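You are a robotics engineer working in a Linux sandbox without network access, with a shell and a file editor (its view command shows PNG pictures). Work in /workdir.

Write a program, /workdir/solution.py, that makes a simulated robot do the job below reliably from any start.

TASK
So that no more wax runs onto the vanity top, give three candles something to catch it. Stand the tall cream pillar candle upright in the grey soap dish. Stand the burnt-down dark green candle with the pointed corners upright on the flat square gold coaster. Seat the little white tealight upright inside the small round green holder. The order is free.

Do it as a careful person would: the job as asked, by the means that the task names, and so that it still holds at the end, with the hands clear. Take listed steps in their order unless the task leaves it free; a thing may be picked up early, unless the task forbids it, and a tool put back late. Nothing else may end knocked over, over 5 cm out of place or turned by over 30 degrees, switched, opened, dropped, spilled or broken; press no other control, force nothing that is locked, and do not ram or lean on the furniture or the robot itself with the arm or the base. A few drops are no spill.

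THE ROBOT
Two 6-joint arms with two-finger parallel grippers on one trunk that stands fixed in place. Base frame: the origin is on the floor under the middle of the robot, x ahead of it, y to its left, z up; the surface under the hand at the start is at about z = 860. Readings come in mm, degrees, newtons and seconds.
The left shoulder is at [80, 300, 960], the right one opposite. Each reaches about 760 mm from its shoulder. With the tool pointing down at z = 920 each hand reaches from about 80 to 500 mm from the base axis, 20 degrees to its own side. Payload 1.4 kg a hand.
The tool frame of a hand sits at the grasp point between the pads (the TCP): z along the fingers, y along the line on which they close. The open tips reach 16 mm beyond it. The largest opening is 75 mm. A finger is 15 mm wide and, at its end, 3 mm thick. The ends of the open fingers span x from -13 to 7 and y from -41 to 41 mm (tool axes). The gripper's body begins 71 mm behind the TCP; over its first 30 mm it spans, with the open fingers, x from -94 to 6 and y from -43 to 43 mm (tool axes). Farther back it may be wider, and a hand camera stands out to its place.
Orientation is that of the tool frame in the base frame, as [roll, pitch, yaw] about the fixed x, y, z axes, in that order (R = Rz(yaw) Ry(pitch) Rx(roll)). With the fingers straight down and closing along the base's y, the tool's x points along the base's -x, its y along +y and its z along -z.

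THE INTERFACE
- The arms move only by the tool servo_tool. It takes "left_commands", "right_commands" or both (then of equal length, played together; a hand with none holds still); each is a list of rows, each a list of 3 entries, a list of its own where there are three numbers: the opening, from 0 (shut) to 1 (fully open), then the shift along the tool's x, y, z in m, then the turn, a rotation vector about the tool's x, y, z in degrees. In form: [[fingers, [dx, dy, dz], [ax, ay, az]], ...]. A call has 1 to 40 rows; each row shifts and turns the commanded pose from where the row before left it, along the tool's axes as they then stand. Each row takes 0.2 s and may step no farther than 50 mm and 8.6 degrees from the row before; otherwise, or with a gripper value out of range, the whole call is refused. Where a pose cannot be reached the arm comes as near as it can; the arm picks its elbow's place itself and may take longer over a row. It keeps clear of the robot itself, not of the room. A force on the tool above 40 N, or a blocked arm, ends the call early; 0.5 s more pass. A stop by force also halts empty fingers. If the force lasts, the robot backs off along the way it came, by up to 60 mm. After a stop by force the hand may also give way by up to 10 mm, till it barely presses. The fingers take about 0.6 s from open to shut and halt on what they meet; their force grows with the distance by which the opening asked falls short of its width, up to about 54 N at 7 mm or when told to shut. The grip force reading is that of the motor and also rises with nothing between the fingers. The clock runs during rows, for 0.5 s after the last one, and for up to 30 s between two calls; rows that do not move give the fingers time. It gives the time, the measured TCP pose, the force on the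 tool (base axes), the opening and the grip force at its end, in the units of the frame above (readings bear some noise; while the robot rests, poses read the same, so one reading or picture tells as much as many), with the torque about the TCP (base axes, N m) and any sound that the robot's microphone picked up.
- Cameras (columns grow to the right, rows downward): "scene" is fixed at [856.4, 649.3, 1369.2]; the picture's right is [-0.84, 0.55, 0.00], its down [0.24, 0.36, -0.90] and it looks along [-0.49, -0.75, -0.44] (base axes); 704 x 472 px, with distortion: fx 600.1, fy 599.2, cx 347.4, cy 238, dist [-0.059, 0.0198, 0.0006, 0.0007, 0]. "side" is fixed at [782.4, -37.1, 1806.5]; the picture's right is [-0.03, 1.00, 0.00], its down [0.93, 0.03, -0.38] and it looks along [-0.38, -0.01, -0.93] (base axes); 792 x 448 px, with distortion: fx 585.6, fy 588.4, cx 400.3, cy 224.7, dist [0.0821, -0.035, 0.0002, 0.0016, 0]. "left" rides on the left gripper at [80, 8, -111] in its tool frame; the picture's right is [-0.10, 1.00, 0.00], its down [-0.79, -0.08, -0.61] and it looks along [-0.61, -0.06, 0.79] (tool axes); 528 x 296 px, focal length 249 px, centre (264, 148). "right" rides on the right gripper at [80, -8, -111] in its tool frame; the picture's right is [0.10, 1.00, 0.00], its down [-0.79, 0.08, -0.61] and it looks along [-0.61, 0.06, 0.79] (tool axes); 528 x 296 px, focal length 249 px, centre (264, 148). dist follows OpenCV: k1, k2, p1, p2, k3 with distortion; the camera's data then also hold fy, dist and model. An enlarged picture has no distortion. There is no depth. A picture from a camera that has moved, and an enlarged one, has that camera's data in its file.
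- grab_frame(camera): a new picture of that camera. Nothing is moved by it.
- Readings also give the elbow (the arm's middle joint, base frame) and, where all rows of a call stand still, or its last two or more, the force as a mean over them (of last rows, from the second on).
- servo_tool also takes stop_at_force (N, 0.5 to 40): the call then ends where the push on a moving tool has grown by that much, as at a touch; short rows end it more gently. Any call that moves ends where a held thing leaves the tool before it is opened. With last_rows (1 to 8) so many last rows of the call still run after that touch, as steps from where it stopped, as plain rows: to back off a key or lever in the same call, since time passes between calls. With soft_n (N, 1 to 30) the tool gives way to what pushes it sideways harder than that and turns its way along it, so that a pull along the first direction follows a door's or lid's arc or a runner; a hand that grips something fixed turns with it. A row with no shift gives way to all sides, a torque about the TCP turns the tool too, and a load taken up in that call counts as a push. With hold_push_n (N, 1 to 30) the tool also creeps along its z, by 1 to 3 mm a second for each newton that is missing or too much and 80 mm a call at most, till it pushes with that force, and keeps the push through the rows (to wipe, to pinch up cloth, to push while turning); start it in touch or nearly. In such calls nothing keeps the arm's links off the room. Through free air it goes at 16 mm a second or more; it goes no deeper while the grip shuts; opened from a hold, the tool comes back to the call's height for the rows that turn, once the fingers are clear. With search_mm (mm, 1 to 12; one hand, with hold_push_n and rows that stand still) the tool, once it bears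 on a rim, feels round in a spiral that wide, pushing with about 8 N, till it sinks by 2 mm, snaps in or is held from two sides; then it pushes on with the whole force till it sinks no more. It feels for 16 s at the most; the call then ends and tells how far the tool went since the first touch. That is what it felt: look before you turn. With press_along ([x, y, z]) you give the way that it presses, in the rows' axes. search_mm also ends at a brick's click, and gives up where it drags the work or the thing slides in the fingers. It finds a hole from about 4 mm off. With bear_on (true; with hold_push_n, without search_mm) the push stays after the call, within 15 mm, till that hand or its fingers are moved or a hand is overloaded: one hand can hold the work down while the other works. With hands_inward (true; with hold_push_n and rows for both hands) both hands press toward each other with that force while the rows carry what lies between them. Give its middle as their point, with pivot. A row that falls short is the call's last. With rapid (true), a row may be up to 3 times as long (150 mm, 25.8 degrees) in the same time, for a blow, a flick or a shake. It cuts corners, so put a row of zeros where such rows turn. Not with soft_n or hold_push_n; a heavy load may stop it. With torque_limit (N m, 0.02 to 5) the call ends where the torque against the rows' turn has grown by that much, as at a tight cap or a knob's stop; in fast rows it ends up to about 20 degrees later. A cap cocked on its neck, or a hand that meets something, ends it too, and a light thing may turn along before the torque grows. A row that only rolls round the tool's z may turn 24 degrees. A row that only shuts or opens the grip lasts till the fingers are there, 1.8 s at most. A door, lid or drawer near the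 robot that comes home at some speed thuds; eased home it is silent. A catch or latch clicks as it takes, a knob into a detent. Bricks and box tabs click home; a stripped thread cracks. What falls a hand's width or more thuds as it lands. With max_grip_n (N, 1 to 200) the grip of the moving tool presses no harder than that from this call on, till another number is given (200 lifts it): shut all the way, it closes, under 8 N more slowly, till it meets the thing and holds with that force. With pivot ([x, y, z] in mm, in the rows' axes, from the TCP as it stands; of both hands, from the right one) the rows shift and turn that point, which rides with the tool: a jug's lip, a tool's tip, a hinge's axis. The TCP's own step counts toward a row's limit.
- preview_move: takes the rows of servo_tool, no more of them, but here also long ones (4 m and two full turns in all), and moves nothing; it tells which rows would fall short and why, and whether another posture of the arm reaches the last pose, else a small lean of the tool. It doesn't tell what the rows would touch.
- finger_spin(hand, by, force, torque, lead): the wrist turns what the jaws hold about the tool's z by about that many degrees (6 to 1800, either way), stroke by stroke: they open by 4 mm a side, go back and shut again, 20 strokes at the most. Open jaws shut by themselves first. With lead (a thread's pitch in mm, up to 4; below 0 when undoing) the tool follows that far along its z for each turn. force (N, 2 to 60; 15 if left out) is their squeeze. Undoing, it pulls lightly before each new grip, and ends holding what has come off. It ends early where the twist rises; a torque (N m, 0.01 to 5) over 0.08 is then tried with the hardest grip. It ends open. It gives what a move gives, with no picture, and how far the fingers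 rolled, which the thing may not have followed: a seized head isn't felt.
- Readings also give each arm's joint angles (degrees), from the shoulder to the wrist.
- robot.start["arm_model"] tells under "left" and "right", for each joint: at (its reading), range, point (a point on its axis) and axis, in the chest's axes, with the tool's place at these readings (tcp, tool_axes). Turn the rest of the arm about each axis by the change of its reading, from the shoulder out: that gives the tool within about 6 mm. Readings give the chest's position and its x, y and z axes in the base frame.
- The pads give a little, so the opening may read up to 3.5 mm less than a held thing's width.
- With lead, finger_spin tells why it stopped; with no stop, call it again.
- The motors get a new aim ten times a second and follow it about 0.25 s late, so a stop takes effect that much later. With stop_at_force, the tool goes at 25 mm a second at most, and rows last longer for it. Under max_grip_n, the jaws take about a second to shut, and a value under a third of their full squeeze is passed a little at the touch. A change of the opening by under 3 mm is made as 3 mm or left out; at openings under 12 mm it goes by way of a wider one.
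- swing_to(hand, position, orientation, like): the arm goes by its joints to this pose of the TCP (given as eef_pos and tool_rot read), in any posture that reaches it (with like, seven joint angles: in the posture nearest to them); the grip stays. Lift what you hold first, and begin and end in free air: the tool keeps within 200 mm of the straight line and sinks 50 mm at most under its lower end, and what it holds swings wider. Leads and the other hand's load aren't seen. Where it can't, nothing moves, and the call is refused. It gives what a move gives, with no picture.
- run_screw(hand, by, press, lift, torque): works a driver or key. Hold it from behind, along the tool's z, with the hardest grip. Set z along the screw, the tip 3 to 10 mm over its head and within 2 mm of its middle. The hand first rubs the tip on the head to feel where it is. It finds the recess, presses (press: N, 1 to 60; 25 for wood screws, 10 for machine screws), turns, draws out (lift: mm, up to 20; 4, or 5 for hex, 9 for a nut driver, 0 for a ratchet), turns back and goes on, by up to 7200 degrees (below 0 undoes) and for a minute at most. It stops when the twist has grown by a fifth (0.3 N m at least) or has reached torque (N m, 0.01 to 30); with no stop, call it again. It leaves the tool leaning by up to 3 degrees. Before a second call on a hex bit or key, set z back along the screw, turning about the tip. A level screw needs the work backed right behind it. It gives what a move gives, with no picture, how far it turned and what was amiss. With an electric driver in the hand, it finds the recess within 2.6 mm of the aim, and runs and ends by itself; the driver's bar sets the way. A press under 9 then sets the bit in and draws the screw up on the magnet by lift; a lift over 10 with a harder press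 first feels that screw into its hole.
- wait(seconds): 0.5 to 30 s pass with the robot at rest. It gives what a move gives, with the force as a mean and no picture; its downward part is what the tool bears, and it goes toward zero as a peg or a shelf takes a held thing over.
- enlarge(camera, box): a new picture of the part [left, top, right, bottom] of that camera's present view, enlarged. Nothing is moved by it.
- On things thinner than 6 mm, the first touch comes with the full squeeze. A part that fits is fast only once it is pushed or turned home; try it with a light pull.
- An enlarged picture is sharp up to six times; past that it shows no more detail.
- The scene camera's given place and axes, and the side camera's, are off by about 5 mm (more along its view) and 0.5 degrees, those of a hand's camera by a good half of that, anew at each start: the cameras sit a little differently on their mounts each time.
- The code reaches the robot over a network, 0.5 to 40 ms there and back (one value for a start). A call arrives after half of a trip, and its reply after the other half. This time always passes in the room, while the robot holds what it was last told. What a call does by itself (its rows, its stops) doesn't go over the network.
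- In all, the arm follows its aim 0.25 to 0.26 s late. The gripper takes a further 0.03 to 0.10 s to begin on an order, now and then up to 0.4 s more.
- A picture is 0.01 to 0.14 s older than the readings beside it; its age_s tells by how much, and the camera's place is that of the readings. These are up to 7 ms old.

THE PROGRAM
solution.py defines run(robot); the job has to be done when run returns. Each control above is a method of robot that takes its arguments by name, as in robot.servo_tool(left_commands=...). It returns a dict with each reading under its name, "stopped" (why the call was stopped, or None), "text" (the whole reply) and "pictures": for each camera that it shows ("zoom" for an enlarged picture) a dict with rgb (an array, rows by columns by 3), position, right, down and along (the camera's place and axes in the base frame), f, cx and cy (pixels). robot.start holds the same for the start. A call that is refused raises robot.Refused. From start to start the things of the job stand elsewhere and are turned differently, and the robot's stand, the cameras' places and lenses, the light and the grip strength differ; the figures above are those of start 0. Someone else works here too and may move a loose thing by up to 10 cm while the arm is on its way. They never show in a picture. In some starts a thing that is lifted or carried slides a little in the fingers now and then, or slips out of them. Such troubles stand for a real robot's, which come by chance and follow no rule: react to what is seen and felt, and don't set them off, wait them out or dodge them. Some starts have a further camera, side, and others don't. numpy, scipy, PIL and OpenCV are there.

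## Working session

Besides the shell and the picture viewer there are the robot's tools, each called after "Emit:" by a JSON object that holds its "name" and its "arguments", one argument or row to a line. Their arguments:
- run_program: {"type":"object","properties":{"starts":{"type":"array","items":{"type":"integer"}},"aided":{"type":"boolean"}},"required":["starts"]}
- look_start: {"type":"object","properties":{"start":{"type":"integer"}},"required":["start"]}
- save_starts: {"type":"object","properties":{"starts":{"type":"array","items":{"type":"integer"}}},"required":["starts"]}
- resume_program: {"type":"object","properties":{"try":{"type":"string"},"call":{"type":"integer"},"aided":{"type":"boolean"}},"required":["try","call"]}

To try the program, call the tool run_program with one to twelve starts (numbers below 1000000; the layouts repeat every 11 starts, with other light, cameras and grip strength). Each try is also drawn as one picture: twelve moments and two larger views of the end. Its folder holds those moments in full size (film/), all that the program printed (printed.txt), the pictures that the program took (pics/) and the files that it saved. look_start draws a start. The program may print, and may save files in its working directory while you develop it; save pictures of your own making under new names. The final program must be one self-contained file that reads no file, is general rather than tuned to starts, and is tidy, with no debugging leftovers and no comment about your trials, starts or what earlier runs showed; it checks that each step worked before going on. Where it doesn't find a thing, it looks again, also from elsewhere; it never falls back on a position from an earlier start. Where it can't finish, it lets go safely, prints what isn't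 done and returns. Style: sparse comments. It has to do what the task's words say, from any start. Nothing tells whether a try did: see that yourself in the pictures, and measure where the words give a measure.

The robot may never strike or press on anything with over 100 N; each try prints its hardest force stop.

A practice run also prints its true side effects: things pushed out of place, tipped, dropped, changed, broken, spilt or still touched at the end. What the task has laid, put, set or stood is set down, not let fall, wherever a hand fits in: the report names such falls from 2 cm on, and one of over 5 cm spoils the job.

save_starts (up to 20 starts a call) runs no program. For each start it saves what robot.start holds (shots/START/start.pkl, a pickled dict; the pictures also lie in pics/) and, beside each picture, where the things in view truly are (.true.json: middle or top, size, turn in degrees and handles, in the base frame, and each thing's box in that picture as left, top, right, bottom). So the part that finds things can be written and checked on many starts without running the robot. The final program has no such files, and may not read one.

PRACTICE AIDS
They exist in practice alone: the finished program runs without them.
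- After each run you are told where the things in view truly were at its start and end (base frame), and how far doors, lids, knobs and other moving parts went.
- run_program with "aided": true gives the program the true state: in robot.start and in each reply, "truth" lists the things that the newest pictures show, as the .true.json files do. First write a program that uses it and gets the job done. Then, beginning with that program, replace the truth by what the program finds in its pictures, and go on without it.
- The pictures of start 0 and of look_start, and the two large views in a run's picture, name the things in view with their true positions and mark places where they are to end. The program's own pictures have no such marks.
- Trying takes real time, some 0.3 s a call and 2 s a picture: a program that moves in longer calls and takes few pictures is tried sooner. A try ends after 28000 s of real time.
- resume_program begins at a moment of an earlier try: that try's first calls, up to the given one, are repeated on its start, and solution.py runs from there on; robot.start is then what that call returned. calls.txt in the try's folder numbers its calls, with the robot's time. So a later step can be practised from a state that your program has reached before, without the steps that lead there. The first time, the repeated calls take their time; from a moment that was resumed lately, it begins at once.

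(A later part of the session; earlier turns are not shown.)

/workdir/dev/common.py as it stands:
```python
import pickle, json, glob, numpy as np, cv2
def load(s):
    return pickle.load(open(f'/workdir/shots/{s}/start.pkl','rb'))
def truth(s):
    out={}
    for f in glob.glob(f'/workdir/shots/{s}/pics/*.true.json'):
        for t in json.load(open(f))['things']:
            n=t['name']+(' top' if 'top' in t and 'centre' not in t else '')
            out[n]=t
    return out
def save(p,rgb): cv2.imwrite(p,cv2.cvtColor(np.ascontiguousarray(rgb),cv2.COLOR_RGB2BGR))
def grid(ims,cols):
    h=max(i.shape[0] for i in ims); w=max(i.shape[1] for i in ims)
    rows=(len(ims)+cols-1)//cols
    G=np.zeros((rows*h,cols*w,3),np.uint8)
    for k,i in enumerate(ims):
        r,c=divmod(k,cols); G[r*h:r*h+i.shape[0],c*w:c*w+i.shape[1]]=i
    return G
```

```bash
cd /workdir/dev; cat > tiles.py <<'E'
import sys,pickle,glob
from common import *
d=glob.glob('/workdir/runs/'+sys.argv[1]+'*')[0] if not sys.argv[1].startswith('/') else sys.argv[1]
T=pickle.load(open(d+'/tiles.pkl','rb'));idx=[]
for a in sys.argv[2:]:
    if '-' in a: x,y=map(int,a.split('-'));idx+=range(x,y+1)
    else: idx.append(int(a))
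save('/tmp/a.png',grid([T[i] for i in idx if i<len(T)],8))
E
cd /workdir/runs/007_start1; sed -n 151,290p trace.txt | grep -v " mv " | cut -c1-150; cd /workdir/dev; python tiles.py 007 0 1 7 14 17 27 48 49 51 53 56 58 60 64 65 71 100-123
```

```text
   t82 c100 see soap d right q0.69 c0.74 ok  [544.8 311.5 859.4] yaw88 lean0.3 d0.1 err [ 1.7  5.5 -0.6] tilt 0 H [-0.6 -1.1 -2.4  0.5  3.2 -3.7]
   t83 c100 see pillar right q0.92 c0.75 ok  [546.4 313.4 870. ] yaw34 lean0.1 d0.3 err [1.4 5.4 0.5] tilt 0 H [-0.6 -1.1 -2.4  0.5  3.3 -3.6]
# done? green candle False [ 59.1 140.2  -1.5] lean 0.0
# find ['green candle']
   t84 c101 see green  scene q0.78 c1.00 ok  [601.7 -24.6 859.9] yaw0 lean0.0 d0.1 err [ 1.7  6.  -0.1] tilt 0 
   t85 c102 see green  side  q0.34 c1.00 FAIL  [601.7 -24.6 859.9] yaw0 lean0.0 d0.0 err [ 1.7  6.  -0.1] tilt 0 
   t86 c103 see green  left  q0.81 c0.65 ok  [601.6 -24.6 859.9] yaw1 lean0.0 d0.2 err [ 1.6  5.9 -0.1] tilt 0 H [-0.  -0.5  0.3 -3.7  2.7 -2.9]
   t87 c104 see green  right q0.80 c1.00 ok  [601.4 -24.2 860. ] yaw0 lean0.0 d0.5 err [ 1.4  6.3 -0. ] tilt 0 H [-0.7 -1.1 -2.4  0.6  2.9 -3.6]
# find ['coaster']
   t88 c105 see coaste scene q1.00 c0.94 ok  [ 542.3 -164.7  859.6] yaw0 lean0.1 d0.2 err [ 2.3  5.3 -0.4] tilt 0 
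   t89 c106 see coaste side  q1.00 c1.00 ok  [ 542.2 -165.4  859.5] yaw0 lean0.1 d0.7 err [ 2.2  4.6 -0.5] tilt 0 
   t90 c107 see coaste left  q0.99 c1.00 ok  [ 542.2 -165.6  859.5] yaw0 lean0.2 d0.1 err [ 2.2  4.4 -0.5] tilt 0 H [-0.1 -0.7  0.3 -2.8  2.1 -2.4]
   t91 c108 see coaste right q1.00 c1.00 ok  [ 542.3 -164.9  859.5] yaw0 lean0.2 d0.6 err [ 2.3  5.1 -0.5] tilt 0 H [-0.7 -1.1 -2.4  0.8  2.1 -4.2]
# approach green candle
# plan right 2.9467004220278348 38
   t92 c111 see green  right q0.67 c1.00 ok  [603.2 -25.  859.9] yaw-0 lean0.0 d1.6 err [ 3.2  5.5 -0.1] tilt 0 H [-1.7 -0.2 -3.1  5.2 -3.3 -1.7]
   t93 c114 see green  right q0.73 c1.00 ok  [603.4 -25.  859.9] yaw-0 lean0.1 d0.3 err [ 3.4  5.6 -0.1] tilt 0 H [-2.2  0.1 -3.   4.8 -4.1 -1.9]
   t94 c121 see green  right q0.73 c1.00 ok  [603.1 -25.3 859.9] yaw-1 lean0.1 d0.5 err [ 3.   5.3 -0.1] tilt 0 H [-2.1  0.3 -2.8  5.5 -0.4 -2.1]
   t95 c128 see green  right q0.77 c0.97 ok  [602.9 -25.2 859.9] yaw-1 lean0.1 d0.1 err [ 2.9  5.3 -0.1] tilt 0 H [-2.2  0.6 -2.8  4.7  0.4 -0.8]
# grip right green candle
   t96 c130 see green  right q0.72 c0.95 ok  [601.3 -26.  861.1] yaw2 lean1.2 d2.1 err [3.  5.1 0.1] tilt 0 H [-2.2  0.6 -2.8  4.7  0.4 -0.8]
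   t97 c133 see green  scene q0.75 c0.65 ok  [592.4 -29.6 882.7] yaw1 lean1.8 d2.1 err [3.8 7.9 0.7] tilt 1 
   t98 c134 see coaste side  q1.00 c1.00 ok  [ 543.5 -166.   859.5] yaw0 lean0.2 d0.6 err [ 3.5  4.  -0.5] tilt 0 
   t99 c135 see coaste left  q0.99 c1.00 ok  [ 543.4 -166.   859.5] yaw0 lean0.2 d0.1 err [ 3.4  4.  -0.5] tilt 0 H [-0.2 -0.8  0.3 -3.4  2.  -1.8]
   t100 c135 see green  left  q0.97 c0.27 ok  [592.  -31.1 882.2] yaw1 lean1.7 d1.5 err [ 3.6  6.2 -0.8] tilt 1 H [-0.2 -0.7  0.3 -3.4  2.3 -1.8]
   t101 c136 see green  right q0.80 c0.95 ok  [591.6 -31.1 882.2] yaw1 lean1.6 d0.1 err [ 3.2  6.2 -0.8] tilt 1 H [-1.9  1.  -2.4  4.4 -1.3  1.5]
# carry right green candle
   t102 c141 see coaste scene q1.00 c0.71 ok  [ 543.7 -165.5  859.5] yaw0 lean0.2 d0.3 err [ 3.7  4.5 -0.5] tilt 0 
   t103 c141 see green  scene q0.85 c0.64 ok  [ 541.1 -164.7  888.8] yaw1 lean0.4 d2.6 err [ 4.   3.  -0.2] tilt 1 
   t104 c142 see coaste side  q1.00 c0.33 ok  [ 544.  -165.7  859.5] yaw0 lean0.2 d0.3 err [ 4.   4.3 -0.5] tilt 0 
   t105 c143 see coaste left  q0.60 c1.00 ok  [ 544.  -165.7  859.5] yaw0 lean0.2 d0.1 err [ 4.   4.3 -0.5] tilt 0 H [-0.2 -0.8  0.2 -3.4  2.  -1.7]
   t106 c143 see green  left  q0.82 c0.48 ok  [ 541.3 -163.9  889.3] yaw1 lean0.4 d1.1 err [4.1 3.7 0.3] tilt 1 H [-0.2 -0.8  0.2 -3.4  2.  -1.7]
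   t107 c144 see coaste right q0.84 c0.68 ok  [ 544.  -165.8  859.5] yaw0 lean0.2 d0.1 err [ 4.   4.2 -0.5] tilt 0 H [-1.5  0.7 -3.   3.8  0.9 -1.9]
   t108 c144 see green  right q0.84 c0.95 ok  [ 540.8 -163.4  890. ] yaw1 lean0.8 d0.2 err [3.7 4.5 1. ] tilt 1 H [-1.5  0.8 -3.1  3.7  1.  -1.7]
# line_up right green candle 0.7893966609408795
   t109 c147 see coaste scene q0.17 c0.60 FAIL  [ 544.  -165.7  859.5] yaw0 lean0.2 d0.0 err [ 4.   4.3 -0.5] tilt 0 
   t110 c147 see green  scene q0.80 c0.64 ok  [ 544.6 -166.4  872. ] yaw1 lean0.7 d1.9 err [4.2 4.  2. ] tilt 2 
   t111 c148 see coaste left  q0.06 c0.68 FAIL  [ 544.1 -165.7  859.5] yaw0 lean0.2 d0.0 err [ 4.1  4.3 -0.5] tilt 0 
   t112 c148 see green  left  q0.76 c0.56 ok  [ 544.6 -166.5  871.5] yaw1 lean1.0 d0.5 err [4.1 3.8 1.5] tilt 2 H [-0.2 -0.7  0.2 -3.6  2.1 -1.9]
   t113 c149 see coaste right q0.31 c0.55 FAIL  [ 544.1 -165.8  859.5] yaw0 lean0.2 d0.0 err [ 4.1  4.2 -0.5] tilt 0 
   t114 c149 see green  right q0.78 c0.95 ok  [ 544.3 -166.2  871.5] yaw1 lean1.0 d0.1 err [3.8 4.2 1.4] tilt 2 H [-1.7  0.6 -3.2  3.   0.1 -2.5]
# find ['coaster']
   t115 c151 see coaste scene q0.50 c0.66 FAIL  [ 544.1 -165.8  859.5] yaw0 lean0.2 d0.0 err [ 4.1  4.2 -0.5] tilt 0 
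   t116 c152 see coaste left  q0.25 c0.75 FAIL  [ 544.1 -165.8  859.5] yaw0 lean0.2 d0.0 err [ 4.1  4.2 -0.5] tilt 0 
   t117 c153 see coaste right q0.68 c0.54 ok  [ 544.6 -166.   859.5] yaw0 lean0.2 d0.6 err [ 4.6  4.  -0.5] tilt 0 H [-1.6  0.6 -3.3  3.7  0.8 -2.4]
# carry right green candle
   t118 c155 see coaste scene q0.69 c0.69 ok  [ 544.5 -165.5  859.5] yaw0 lean0.2 d0.5 err [ 4.5  4.5 -0.5] tilt 0 
   t119 c155 see green  scene q0.86 c0.67 ok  [ 545.3 -165.8  883.9] yaw1 lean0.1 d1.0 err [ 4.3  4.7 -0.1] tilt 2 
   t120 c156 see coaste left  q0.45 c0.84 FAIL  [ 544.6 -165.5  859.5] yaw0 lean0.2 d0.0 err [ 4.6  4.5 -0.5] tilt 0 
   t121 c156 see green  left  q0.87 c0.51 ok  [ 545.2 -165.8  884.2] yaw1 lean0.2 d0.3 err [4.3 5.6 0.2] tilt 2 H [-0.2 -0.7  0.2 -3.7  2.2 -1.8]
   t122 c157 see coaste right q0.82 c0.64 ok  [ 544.4 -165.4  859.5] yaw0 lean0.2 d0.2 err [ 4.4  4.6 -0.5] tilt 0 H [-1.5  0.8 -3.2  3.2  1.6 -2.1]
   t123 c157 see green  right q0.83 c0.95 ok  [ 544.9 -165.7  885. ] yaw1 lean0.2 d0.1 err [4.1 5.7 1. ] tilt 2 H [-1.6  0.8 -3.3  3.2  1.7 -2.1]
# line_up right green candle 0.9538141826030538
   t124 c162 see coaste scene q0.13 c0.59 FAIL  [ 544.4 -165.4  859.5] yaw0 lean0.2 d0.0 err [ 4.4  4.6 -0.5] tilt 0 
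   t125 c162 see green  scene q0.74 c0.64 ok  [ 544.7 -165.4  869.9] yaw1 lean0.3 d0.5 err [3.6 6.  0.9] tilt 2 
   t126 c163 see coaste left  q0.06 c0.65 FAIL  [ 544.4 -165.4  859.5] yaw0 lean0.2 d0.0 err [ 4.4  4.6 -0.5] tilt 0 
   t127 c163 see green  left  q0.68 c0.57 ok  [ 544.6 -165.5  869.9] yaw1 lean0.3 d0.1 err [3.5 5.9 0.9] tilt 2 H [-0.2 -0.7  0.2 -3.7  2.3 -1.8]
   t128 c164 see coaste right q0.33 c0.54 FAIL  [ 544.4 -165.4  859.5] yaw0 lean0.2 d0.0 err [ 4.4  4.6 -0.5] tilt 0 
   t129 c164 see green  right q0.81 c0.95 ok  [ 544.  -165.6  869.9] yaw1 lean0.2 d0.0 err [3.  5.9 0.9] tilt 2 H [-1.7  0.9 -3.3  3.   1.4 -2.3]
# find ['coaster']
   t130 c166 see coaste scene q0.44 c0.65 FAIL  [ 544.4 -165.4  859.5] yaw0 lean0.2 d0.0 err [ 4.4  4.6 -0.5] tilt 0 
   t131 c167 see coaste left  q0.22 c0.71 FAIL  [ 544.4 -165.4  859.5] yaw0 lean0.2 d0.0 err [ 4.4  4.6 -0.5] tilt 0 
   t132 c168 see coaste right q0.70 c0.53 ok  [ 544.5 -165.3  859.5] yaw0 lean0.2 d0.1 err [ 4.5  4.7 -0.5] tilt 0 H [-1.6  1.  -3.3  3.3  1.  -2.3]
# carry right green candle
   t133 c171 see coaste scene q0.60 c0.66 ok  [ 544.5 -165.3  859.5] yaw0 lean0.2 d0.1 err [ 4.5  4.7 -0.5] tilt 0 
   t134 c171 see green  scene q0.81 c0.66 ok  [ 545.  -165.7  881.7] yaw1 lean0.4 d0.5 err [4.2 5.9 0.7] tilt 2 
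   t135 c172 see coaste left  q0.27 c0.81 FAIL  [ 544.5 -165.3  859.5] yaw0 lean0.2 d0.0 err [ 4.5  4.7 -0.5] tilt 0 
   t136 c172 see green  left  q0.85 c0.51 ok  [ 545.  -165.6  881.8] yaw1 lean0.3 d0.1 err [4.2 5.9 0.8] tilt 2 H [-0.2 -0.7  0.2 -3.7  2.3 -1.8]
   t137 c173 see coaste right q0.73 c0.60 ok  [ 544.5 -165.1  859.5] yaw0 lean0.2 d0.2 err [ 4.5  4.9 -0.5] tilt 0 H [-1.5  1.  -3.3  3.3  0.9 -2. ]
   t138 c173 see green  right q0.72 c0.94 ok  [ 544.7 -165.8  881.9] yaw1 lean0.3 d0.1 err [3.9 5.8 0.9] tilt 2 H [-1.6  1.  -3.3  3.3  0.9 -2. ]
# line_up right green candle 1.0411394303474888
   t139 c178 see coaste scene q0.17 c0.59 FAIL  [ 544.4 -165.1  859.5] yaw0 lean0.2 d0.0 err [ 4.4  4.9 -0.5] tilt 0 
   t140 c178 see green  scene q0.79 c0.66 ok  [ 544.5 -165.5  870.9] yaw1 lean0.2 d1.0 err [4.3 6.1 0.9] tilt 2 
   t141 c179 see coaste left  q0.07 c0.65 FAIL  [ 544.5 -165.2  859.5] yaw0 lean0.2 d0.0 err [ 4.5  4.8 -0.5] tilt 0 
   t142 c179 see green  left  q0.72 c0.56 ok  [ 544.3 -165.6  870.9] yaw1 lean0.3 d0.2 err [4.2 5.8 0.9] tilt 2 H [-0.2 -0.7  0.2 -3.7  2.3 -1.7]
   t143 c180 see coaste right q0.40 c0.50 FAIL  [ 544.5 -165.1  859.5] yaw0 lean0.2 d0.0 err [ 4.5  4.9 -0.5] tilt 0 
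   t144 c180 see green  right q0.81 c0.95 ok  [ 544.  -165.7  870.9] yaw1 lean0.3 d0.1 err [3.9 5.8 1.9] tilt 2 H [-1.7  1.1 -3.3  2.6  0.2 -2.1]
# find ['coaster']
   t145 c182 see coaste scene q0.59 c0.68 ok  [ 544.5 -165.4  859.5] yaw0 lean0.2 d0.3 err [ 4.5  4.6 -0.5] tilt 0 
   t146 c183 see coaste left  q0.30 c0.79 FAIL  [ 544.5 -165.4  859.5] yaw0 lean0.2 d0.0 err [ 4.5  4.6 -0.5] tilt 0 
   t147 c184 see coaste right q0.78 c0.56 ok  [ 544.6 -165.3  859.5] yaw0 lean0.2 d0.1 err [ 4.6  4.7 -0.5] tilt 0 H [-1.6  1.1 -3.2  2.9 -0.3 -2. ]
# carry right green candle
   t148 c188 see coaste scene q0.66 c0.70 ok  [ 544.6 -165.4  859.5] yaw0 lean0.2 d0.1 err [ 4.6  4.6 -0.5] tilt 0 
   t149 c188 see green  scene q0.85 c0.66 ok  [ 546.  -164.9  885.3] yaw1 lean0.1 d1.2 err [4.  7.5 2.3] tilt 4 
   t150 c189 see coaste left  q0.38 c0.86 FAIL  [ 544.4 -165.4  859.5] yaw0 lean0.2 d0.0 err [ 4.4  4.6 -0.5] tilt 0 
   t151 c189 see green  left  q0.85 c0.51 ok  [ 545.8 -165.3  885.1] yaw1 lean0.4 d0.5 err [3.6 7.1 2.1] tilt 4 H [-0.2 -0.7  0.2 -3.7  2.3 -1.8]
   t152 c190 see coaste right q0.79 c0.64 ok  [ 544.3 -165.2  859.5] yaw0 lean0.2 d0.2 err [ 4.3  4.8 -0.5] tilt 0 H [-1.5  1.2 -3.2  2.9 -0.5 -1.5]
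   t153 c190 see green  right q0.85 c0.97 ok MOVED [ 543.6 -167.   885. ] yaw-1 lean1.1 d2.4 err [1.6 4.8 1.9] tilt 4 H [-1.5  1.2 -3.2  2.9 -0.5 -1.5
# line_up right green candle 0.9838424967253936
   t154 c194 see coaste scene q0.07 c0.60 FAIL  [ 544.3 -165.2  859.5] yaw0 lean0.2 d0.0 err [ 4.3  4.8 -0.5] tilt 0 
   t155 c194 see green  scene q0.87 c0.65 ok  [ 546.4 -165.   870.2] yaw2 lean0.6 d1.8 err [3.4 5.1 1.2] tilt 3 
   t156 c195 see coaste left  q0.04 c0.65 FAIL  [ 544.3 -165.3  859.5] yaw0 lean0.2 d0.0 err [ 4.3  4.7 -0.5] tilt 0 
   t157 c195 see green  left  q0.77 c0.55 ok  [ 546.7 -164.5  870.4] yaw2 lean0.9 d0.6 err [3.6 5.5 1.4] tilt 3 H [-0.2 -0.7  0.1 -3.8  2.3 -1.7]
   t158 c196 see coaste right q0.34 c0.61 FAIL  [ 544.4 -165.3  859.5] yaw0 lean0.2 d0.0 err [ 4.4  4.7 -0.5] tilt 0 
   t159 c196 see green  right q0.83 c0.97 ok  [ 546.4 -164.5  870.2] yaw2 lean0.7 d0.1 err [3.3 5.6 1.2] tilt 3 H [-1.8  1.2 -3.3  2.  -0.5 -1. ]
```

View /tmp/a.png

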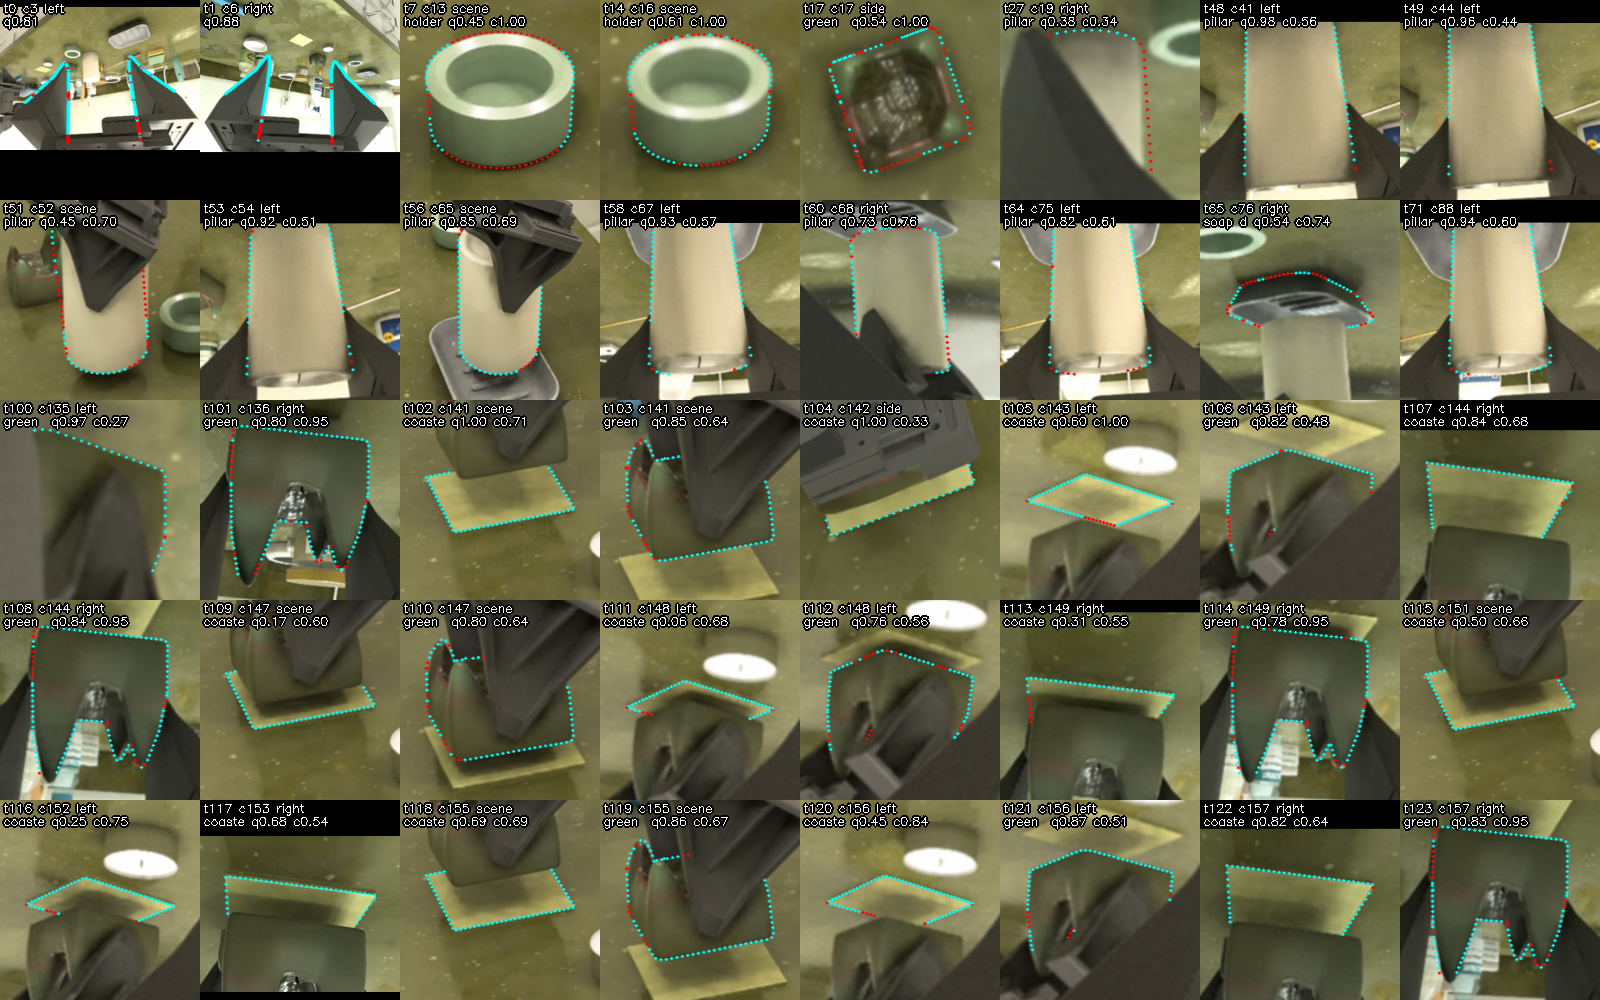

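```bash
cd /workdir/runs/007_start1; ls pics | sed -n 1,12p; ls pics | wc -l; cat printed.txt; sed -n 40,46p calls.txt | cut -c1-200; du -sh . ; df -h /workdir | tail -1
```

```text
000_left.json
000_left.png
000_right.json
000_right.png
000_scene.json
000_scene.png
000_side.json
000_side.png
003_left.json
003_left.png
007_right.json
007_right.png
756
the green candle won't go in
the coaster is not in sight
the coaster is not in sight
Done: the pillar candle on the soap dish
NOT done: the green candle on the coaster
Done: the tealight on the holder
calls 608 pics 374 clock 491.8 cpu 181
40 35.1 s servo_tool
41 35.1 s grab_frame
42 35.9 s servo_tool
43 37.2 s servo_tool
44 37.2 s grab_frame
45 38.5 s servo_tool
46 40.5 s servo_tool
170M	.
/dev/vda        252G  1.9G   80G   3% /
```

```bash
cd /workdir/runs/007_start1; ls pics/*.png | sed -n 1,50p | xargs -n1 basename | tr '\n' ' '; cat pics/003_left.json | cut -c1-600; grep -c . calls.txt; head -12 calls.txt
```

```text
000_left.png 000_right.png 000_scene.png 000_side.png 003_left.png 007_right.png 008_scene.png 009_zoom.png 010_zoom.png 011_zoom.png 012_zoom.png 013_zoom.png 014_zoom.png 016_side.png 017_zoom.png 018_zoom.png 019_zoom.png 020_zoom.png 021_zoom.png 023_zoom.png 024_zoom.png 025_zoom.png 026_zoom.png 027_zoom.png 028_zoom.png 029_zoom.png 030_zoom.png 033_left.png 035_zoom.png 039_left.png 043_left.png 046_left.png 050_left.png 059_zoom.png 060_zoom.png 061_left.png 062_zoom.png 074_zoom.png 075_zoom.png 076_left.png 077_zoom.png 083_zoom.png 084_zoom.png 085_left.png 086_zoom.png 098_zoom.png 099_zoom.png 100_left.png 101_zoom.png 107_left.png {"position": [192.8, 401.2, 1114.8], "right": [0.5632, 0.8239, 0.0628], "down": [0.2181, -0.2215, 0.9505], "along": [0.7971, -0.5217, -0.3044], "f": 249.1, "cx":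 264.0, "cy": 148.0, "age_s": 0.091}
608
1 1.7 s servo_tool
2 3.9 s servo_tool
3 3.9 s grab_frame
4 5.5 s servo_tool
5 7.7 s servo_tool
6 7.7 s grab_frame
7 7.8 s grab_frame
8 8.4 s enlarge
9 9.0 s enlarge
10 10.4 s enlarge
11 11.7 s enlarge
12 12.5 s enlarge
```

```bash
cd /workdir/runs/007_start1/pics; python - <<'E'
import cv2,numpy as np
ims=[cv2.imread(f) for f in('046_left.png','050_left.png','061_left.png','076_left.png')]
for im in ims:
    g=im.astype(float).mean(2);o=[]
    for r in(10,50,90,150,200):
        d=np.diff(g[r-2:r+3].mean(0));a=170+d[170:240].argmax();b=290+d[290:360].argmin();o.append((r,int(a),int(b),int(b-a)))
    print(o)
cv2.imwrite('/tmp/a.png',np.vstack([np.hstack(ims[:2]),np.hstack(ims[2:])]))
E
```

```text
[(10, 204, 316, 112), (50, 203, 322, 119), (90, 203, 328, 125), (150, 202, 337, 135), (200, 202, 344, 142)]
[(10, 204, 309, 105), (50, 204, 315, 111), (90, 203, 321, 118), (150, 203, 326, 123), (200, 203, 317, 114)]
[(10, 206, 308, 102), (50, 205, 314, 109), (90, 204, 321, 117), (150, 202, 331, 129), (200, 201, 330, 129)]
[(10, 170, 348, 178), (50, 205, 315, 110), (90, 204, 321, 117), (150, 202, 331, 129), (200, 214, 296, 82)]
```

View /tmp/a.png

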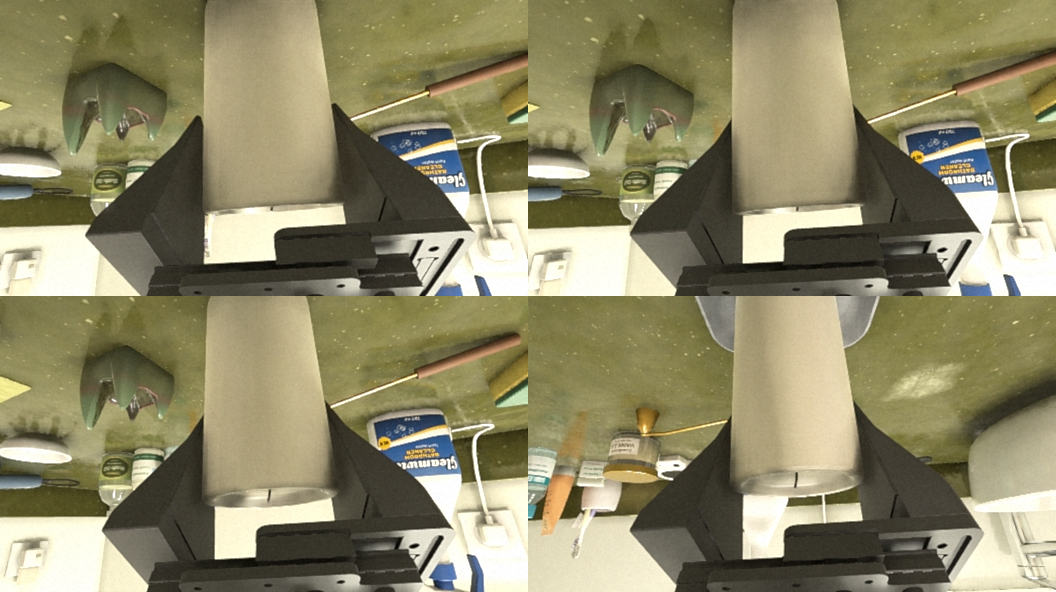

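```bash
cd /workdir/runs/007_start1; grep -n "^# " trace.txt | sed -n '/approach tealight/,/clear teal/p' | head -3; sed -n '/approach tealight/,/clear teal/p' trace.txt | cut -c1-175 | sed 's/ F \[.*//'; grep -A1 "grip right" trace.txt | cut -c1-150
```

```text
410:# approach tealight
411:# plan left -40.11989472698338 30
430:# grip left tealight
# approach tealight
# plan left -40.11989472698338 30
  c289 244s mv l n15 at [477.6 -47.1 959.5] miss [-0.6 -1.1 -0.1  3.1  2.2  5.4] lead [0. 0. 0.] gap 75.0 0.0
   t218 c290 see green  left  q0.77 c0.81 ok  [ 544.1 -168.7  862.3] yaw1 lean0.7 d0.3 err [2.  0.2 0.3] tilt 0 H [ 0.2 -0.5  0.8 -2.8  1.9  1.3]
  c291 246s mv l n3 at [476.6 -45.8 957.8] miss [-0.6 -1.1 -0.1  2.9  1.9  5.2] lead [0. 0. 0.] gap 58.0 0.0
   t219 c292 see tealig left  q1.00 c1.00 ok  [502.5 -69.5 859.8] yaw-47 lean0.2 d3.7 err [ 2.5 -0.5  0.3] tilt 0 H [ 0.2 -0.1  0.7 -4.3  1.6  2.9]
  c293 247s mv l n2 at [478.7 -48.8 942.4] miss [-0.2 -0.4 -0.1  0.8  0.   3.4] lead [-1.8 -1.2 -2.8] gap 58.0 0.1
  c294 248s mv l n1 at [478.5 -48.8 940.6] miss [-0.1 -0.2  0.1  0.6  0.   1.6] lead [-2.3 -1.2 -4.8] gap 58.0 0.0
   t220 c295 see tealig left  q1.00 c1.00 ok  [502.4 -69.7 859.8] yaw-48 lean0.2 d0.2 err [ 2.5 -0.6  0.3] tilt 0 H [ 0.3  0.1  0.6 -5.5  1.6  2.6]
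  c296 249s mv l n2 at [482.1 -51.8 930.2] miss [ 0.1  0.2  0.2 -0.6  0.9  2.7] lead [-2.6 -1.3 -5.4] gap 58.0 0.1
  c297 250s mv l n2 at [487.8 -56.9 915.2] miss [-0.2 -0.1  0.2  1.3 -0.7  0.9] lead [-2.2 -1.8 -7. ] gap 58.0 0.0
  c298 251s mv l n1 at [487.2 -56.5 912. ] miss [-0.1  0.   0.2  0.7 -0.3 -2.3] lead [-3.  -1.4 -7.5] gap 58.0 0.0
   t221 c299 see tealig left  q1.00 c1.00 ok  [502.6 -69.8 859.8] yaw-47 lean0.2 d0.2 err [ 2.6 -0.8  0.3] tilt 0 H [ 0.2  0.3  0.6 -5.2  1.5  3.2]
  c300 252s mv l n3 at [490.9 -58.8 897.5] miss [ 0.3  0.4  0.1 -1.4  1.9  0.1] lead [-3.5 -1.4 -5.8] gap 58.0 0.0
  c301 253s mv l n2 at [497.7 -65.6 885.7] miss [ 0.  -0.   0.   0.5 -0.4  1.7] lead [-2.7 -2.6 -5.8] gap 58.0 0.1
  c302 254s mv l n1 at [499.7 -65.8 885.8] miss [-0.2 -0.3  0.   2.5 -0.6  1.8] lead [-3.  -2.3 -6.8] gap 58.0 0.1
  c303 255s mv l n1 at [497.8 -66.3 881.9] miss [-0.  -0.1 -0.1  0.6 -1.1 -2.1] lead [-4.5 -1.9 -7.9] gap 58.0 0.1
  c304 256s mv l n1 at [496.4 -64.2 877.5] miss [ 0.4  0.4  0.  -0.8  1.  -6.5] lead [-4.9 -1.3 -6.7] gap 58.0 0.0
  c305 256s mv l n1 at [497.  -65.3 883.2] miss [ 0.2  0.1 -0.1 -0.2 -0.1 -0.8] lead [-4.4 -1.8 -2.8] gap 58.0 0.2
   t222 c306 see tealig left  q0.85 c1.00 ok  [502.7 -69.9 859.8] yaw-48 lean0.2 d0.1 err [ 2.7 -0.9  0.3] tilt 0 H [ 0.2  0.6  0.7 -4.8  1.8  3.6]
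# grip left tealight
  c307 259s mv l n3 at [497.1 -64.9 882.7] miss [ 0.2  0.1 -0.1 -0.2 -0.  -0.7] lead [-4.4 -1.8 -2.8] gap 36.9 13.8
   t223 c308 see tealig left  q0.82 c0.94 ok  [503.1 -70.1 859.5] yaw-48 lean0.4 d0.8 err [ 3.  -1.1 -1. ] tilt 0 H [ 0.2  0.6  0.7 -4.8  1.8  3.6]
  c309 260s mv l n3 at [493.7 -62.5 886.6] miss [ 0.3  0.4  0.   0.7 -1.  -8.6] lead [-4.2 -1.9 -2. ] gap 36.9 13.4
  c310 262s mv l n4 at [487.9 -57.2 905.4] miss [ 0.4  0.4  0.  -1.3  1.  -2.8] lead [-4.6 -1.3  3.1] gap 36.9 13.7
   t224 c311 see holder scene q0.61 c0.93 ok  [495.5 100.7 860.9] yaw-54 lean0.3 d1.1 err [2.5 2.6 0.9] tilt 0 
   t225 c311 see tealig scene q0.94 c0.42 ok  [493.5 -60.9 881.8] yaw-48 lean0.2 d1.7 err [ 2.6  0.1 -0.7] tilt 1 
   t226 c312 see holder side  q0.87 c1.00 ok  [495.4 100.4 860.9] yaw-52 lean0.3 d0.3 err [2.4 2.3 0.9] tilt 0 
   t227 c313 see tealig left  q0.88 c0.94 ok  [493.6 -60.9 881.1] yaw-48 lean0.2 d0.2 err [ 2.7  0.1 -1.4] tilt 1 H [ 0.3  0.6  0.6 -3.2  2.6  3.7]
   t228 c314 see holder right q0.86 c0.88 ok  [495.3 100.4 860.9] yaw-52 lean0.3 d0.1 err [2.3 2.4 0.9] tilt 0 H [-1.5 -1.  -2.5  3.2 -7.5 -4.4]
   t229 c314 see tealig right q0.74 c0.36 ok  [493.5 -61.5 880.9] yaw-48 lean0.5 d0.4 err [ 2.5 -0.4 -1.6] tilt 1 H [-1.4 -1.1 -2.5  3.8 -7.3 -4.1]
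# carry left tealight
  c315 264s mv l n2 at [486.2 -55.3 921. ] miss [ 0.1  0.   0.  -1.2  0.6 -2.9] lead [-3.9 -2.   5.1] gap 36.9 13.2
  c316 265s mv l n4 at [483.7 -17.9 923.7] miss [ 0.3  0.3 -0.5 -2.9 -2.5  1.5] lead [-3.2 -2.4  6.8] gap 36.9 13.7
  c317 267s mv l n4 at [487.6  24.6 925.1] miss [ 0.1  0.3 -0.3  0.7  0.2  1.7] lead [-1.5 -0.9  5.9] gap 36.9 13.4
  c318 268s mv l n4 at [487.5  62.6 925.7] miss [-0.1 -0.1  0.1  0.1 -1.6  1.1] lead [-1.9 -1.   4.9] gap 36.9 13.2
  c319 269s mv l n4 at [487.4 104.5 926.6] miss [-0.1 -0.   0.2 -0.4  0.5  0.8] lead [-1.9 -0.1  4.3] gap 36.9 13.1
   t230 c320 see holder scene q0.76 c0.80 ok MOVED [495.   99.5 860.9] yaw-79 lean0.3 d1.0 err [2.  1.5 0.9] tilt 0 
   t231 c320 see tealig scene q1.00 c0.28 ok  [493.   99.7 906.5] yaw-32 lean0.2 d3.6 err [2.  1.7 0. ] tilt 1 
   t232 c321 see holder left  q0.83 c0.79 ok  [494.9  99.9 860.9] yaw-80 lean0.3 d0.1 err [1.9 1.8 0.9] tilt 0 H [ 0.6  0.1  0.3 -3.6  0.6  0.6]
   t233 c321 see tealig left  q0.76 c0.94 ok  [493.2 100.  906.4] yaw-32 lean0.3 d0.1 err [ 2.2  2.  -0.1] tilt 1 H [ 0.6  0.1  0.3 -3.5  0.6  0.4]
   t234 c322 see holder right q0.76 c1.00 ok  [494.9 100.3 860.9] yaw-79 lean0.3 d0.4 err [1.9 2.2 0.9] tilt 0 H [-1.4 -1.2 -2.5  4.4 -7.  -4.1]
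   t235 c322 see tealig right q0.86 c0.45 ok  [492.9 100.2 906.2] yaw-32 lean0.4 d0.4 err [ 2.   2.2 -0.3] tilt 1 H [-1.4 -1.1 -2.4  4.5 -7.  -4.9]
# line_up left tealight -31.785311498620324
  c323 272s mv l n4 at [488.  103.7 921.8] miss [-0.2 -0.4  0.4  0.5 -0.1  4.9] lead [-1.7 -0.5  4. ] gap 36.9 12.9
  c324 273s mv l n1 at [488.1 104.  919.9] miss [-0.2 -0.5  0.1  0.6  0.2  3. ] lead [-2.  -0.4  1.1] gap 36.9 13.1
  c325 273s mv l n1 at [487.3 104.3 917.3] miss [-0.  -0.4  0.1 -0.2  0.5  0.4] lead [-2.3 -0.5 -0.7] gap 36.9 13.6
  c326 274s mv l n1 at [486.3 104.8 916.8] miss [-0.2 -0.1  0.2 -1.2  1.  -0.1] lead [-2.2 -0.8 -1. ] gap 36.9 13.0
  c327 275s mv l n1 at [487.3 104.2 919.5] miss [-0.  -0.2 -0.1 -0.2  0.4  2.6] lead [-1.4 -1.3 -1. ] gap 36.9 13.2
  c328 276s mv l n1 at [487.4 104.2 919.4] miss [-0.  -0.2 -0.1 -0.1  0.4  2.5] lead [-1.3 -1.6 -2.5] gap 36.9 13.2
   t236 c329 see holder scene q0.73 c0.80 ok  [495.1 100.  860.9] yaw-82 lean0.3 d0.3 err [2.  2.  0.9] tilt 0 
   t237 c329 see tealig scene q0.92 c0.33 ok  [495.1 100.4 896.7] yaw-32 lean0.3 d0.3 err [ 2.1  1.4 -0.8] tilt 1 
   t238 c330 see holder left  q0.79 c0.78 ok MOVED [494.5  99.4 860.9] yaw-48 lean0.3 d0.9 err [1.5 1.3 0.9] tilt 0 H [ 0.4  0.   0.4 -3.8  0.5  0.5]
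   t239 c330 see tealig left  q0.85 c0.95 ok  [495.1 100.5 896.5] yaw-32 lean0.3 d0.0 err [ 2.   1.6 -1. ] tilt 1 H [ 0.5  0.   0.4 -3.7  0.5  0.4]
   t240 c331 see holder right q0.87 c0.79 ok  [494.9  99.9 860.9] yaw-40 lean0.3 d0.7 err [1.9 1.9 0.9] tilt 0 H [-1.4 -1.2 -2.4  5.2 -7.2 -4.6]
   t241 c331 see tealig right q0.91 c0.44 ok  [495.  101.1 896.7] yaw-32 lean0.1 d0.4 err [ 2.   2.1 -0.8] tilt 1 H [-1.4 -1.2 -2.4  5.6 -7.2 -5.2]
  c332 277s mv l n1 at [487.6 103.8 919.3] miss [ 0.1 -0.1  0.  -0.1  0.6  2.5] lead [-1.2 -1.8 -3.9] gap 36.9 13.1
  c333 278s mv l n1 at [489.3 103.1 918.8] miss [-0.2 -0.3 -0.1  1.6 -0.1  2. ] lead [-1.1 -2.2 -5.4] gap 36.9 13.6
  c334 279s mv l n1 at [489.3 102.9 918.3] miss [-0.2 -0.3 -0.1  1.6 -0.3  1.5] lead [-2.1 -2.1 -6.7] gap 36.9 13.7
  c335 279s mv l n1 at [488.3 102.7 917. ] miss [-0.1 -0.2 -0.1  0.6 -0.5  0.2] lead [-3.1 -1.9 -7.6] gap 36.9 13.3
  c336 280s mv l n1 at [487.3 102.5 915.7] miss [ 0.  -0.  -0.2 -0.4 -0.7 -1.1] lead [-3.4 -1.6 -7.7] gap 36.9 13.5
  c337 281s mv l n1 at [487.7 103.1 915.8] miss [ 0.  -0.  -0.1  0.  -0.1 -1. ] lead [-3.2 -1.2 -7. ] gap 36.9 13.7
   t242 c338 see holder scene q0.76 c0.79 ok  [495.   99.8 860.9] yaw-42 lean0.3 d0.1 err [2.  1.7 0.9] tilt 0 
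   t243 c338 see tealig scene q0.92 c0.33 ok  [495.1  99.9 892.7] yaw-32 lean0.1 d0.4 err [ 2.1  0.9 -0.8] tilt 1 
   t244 c339 see holder left  q0.80 c0.75 ok  [494.8  99.6 860.9] yaw-44 lean0.3 d0.2 err [1.8 1.6 0.9] tilt 0 H [ 0.2  0.   0.1 -4.1  1.4  0.7]
   t245 c339 see tealig left  q0.88 c0.94 ok  [495.3 100.3 892.3] yaw-32 lean0.2 d0.1 err [ 2.2  1.3 -1.2] tilt 1 H [ 0.2  0.1  0.  -4.   1.5  0.7]
   t246 c340 see holder right q0.86 c0.79 ok MOVED [494.9 100.  860.9] yaw-9 lean0.3 d0.3 err [1.9 1.9 0.9] tilt 0 H [-1.4 -1.2 -2.4  5.7 -7.3 -4.6]
   t247 c340 see tealig right q0.91 c0.42 ok  [495.  100.5 892.5] yaw-32 lean0.2 d0.4 err [ 2.   1.5 -1. ] tilt 1 H [-1.4 -1.2 -2.4  5.9 -7.3 -4.8]
# lower left [494.9  99.9 882.4] -31.785311498620324
  c341 283s mv l n3 at [488.5 102.8 910.8] miss [-0.1  0.1  0.3  0.7 -0.4  2.6] lead [-3.2 -1.2 -6.1] gap 36.9 13.5
  c342 284s mv l n3 at [487.9 103.6 905.2] miss [-0.1  0.3  0.2  0.1  0.4  0.1] lead [-3.6 -1.  -7.7] gap 36.9 13.8
   t248 c343 see holder scene q0.78 c0.78 ok  [494.9  99.8 860.9] yaw-12 lean0.3 d0.1 err [2.  1.8 0.9] tilt 0 
   t249 c343 see tealig scene q0.92 c0.33 ok  [495.1 100.  882.7] yaw-32 lean0.3 d0.4 err [2.1 1.1 0.2] tilt 1 
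   t250 c344 see holder left  q0.86 c0.70 ok  [494.8  99.7 861. ] yaw-11 lean0.3 d0.1 err [1.9 1.6 1. ] tilt 0 H [ 0.3  0.2  0.2 -4.4  1.7  0.5]
   t251 c344 see tealig left  q0.84 c0.94 ok  [494.9 100.2 882.1] yaw-32 lean0.4 d0.1 err [ 2.   1.2 -0.4] tilt 1 H [ 0.3  0.1  0.1 -4.4  1.7  0.4]
   t252 c345 see holder right q0.83 c0.78 ok  [494.9  99.7 861. ] yaw-10 lean0.3 d0.1 err [1.9 1.7 1. ] tilt 0 H [-1.4 -1.3 -2.4  6.2 -7.5 -4.5]
   t253 c345 see tealig right q0.88 c0.42 ok  [494.7 100.3 882.1] yaw-32 lean0.8 d0.2 err [ 1.8  1.3 -0.4] tilt 1 H [-1.4 -1.3 -2.4  6.4 -7.5 -4.7]
# release left tealight
  c346 286s mv l n3 at [488.1 103.4 904.3] miss [-0.1  0.4  0.2 -0.   0.2 -1. ] lead [-3.6 -1.  -7.7] gap 58.0 0.1
# withdraw left tealight
  c347 287s mv l n3 at [487.  104.9 909.3] miss [ 0.2  0.5 -0.  -1.1  1.5 -7. ] lead [-3.5 -1.2 -6.7] gap 58.0 0.0
  c348 288s mv l n2 at [479.9 107.4 923.4] miss [ 0.2  0.2 -0.1  0.1 -0.4 -6.6] lead [-2.9 -2.1 -2.5] gap 58.0 0.1
  c349 289s mv l n3 at [472.1 110.9 945.2] miss [ 0.4  0.8 -0.1 -0.4  0.2 -5.4] lead [-2.9 -1.9  1.4] gap 58.0 0.1
  c350 290s mv l n3 at [465.2 113.8 970.1] miss [ 0.2  0.1 -0.1 -0.1  0.2 -1.3] lead [-2.7 -2.   4.7] gap 58.0 0.1
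   t254 c351 see holder left  q0.98 c1.00 ok  [495.   99.6 861. ] yaw-10 lean0.3 d0.1 err [2.  1.6 1. ] tilt 0 H [ 0.1 -0.1  0.  -3.6  2.5 -1.4]
   t255 c351 see tealig left  q1.00 c1.00 ok  [493.1  99.6 870.4] yaw-35 lean0.5 d2.4 err [1.  2.6 2.9] tilt 0 H [ 0.1 -0.1 -0.1 -3.7  2.7 -1.2]
# clear tealight False
# grip right green candle
  c129 110s mv r n3 at [597.9 -27.2 885.6] miss [-0.2  0.5  0.2 -1.5 -2.6  0.2] lead [ 0.1 -2.1  2.4] gap 59.9 34.2 F [-6.5, -4.1, 1.0]
```

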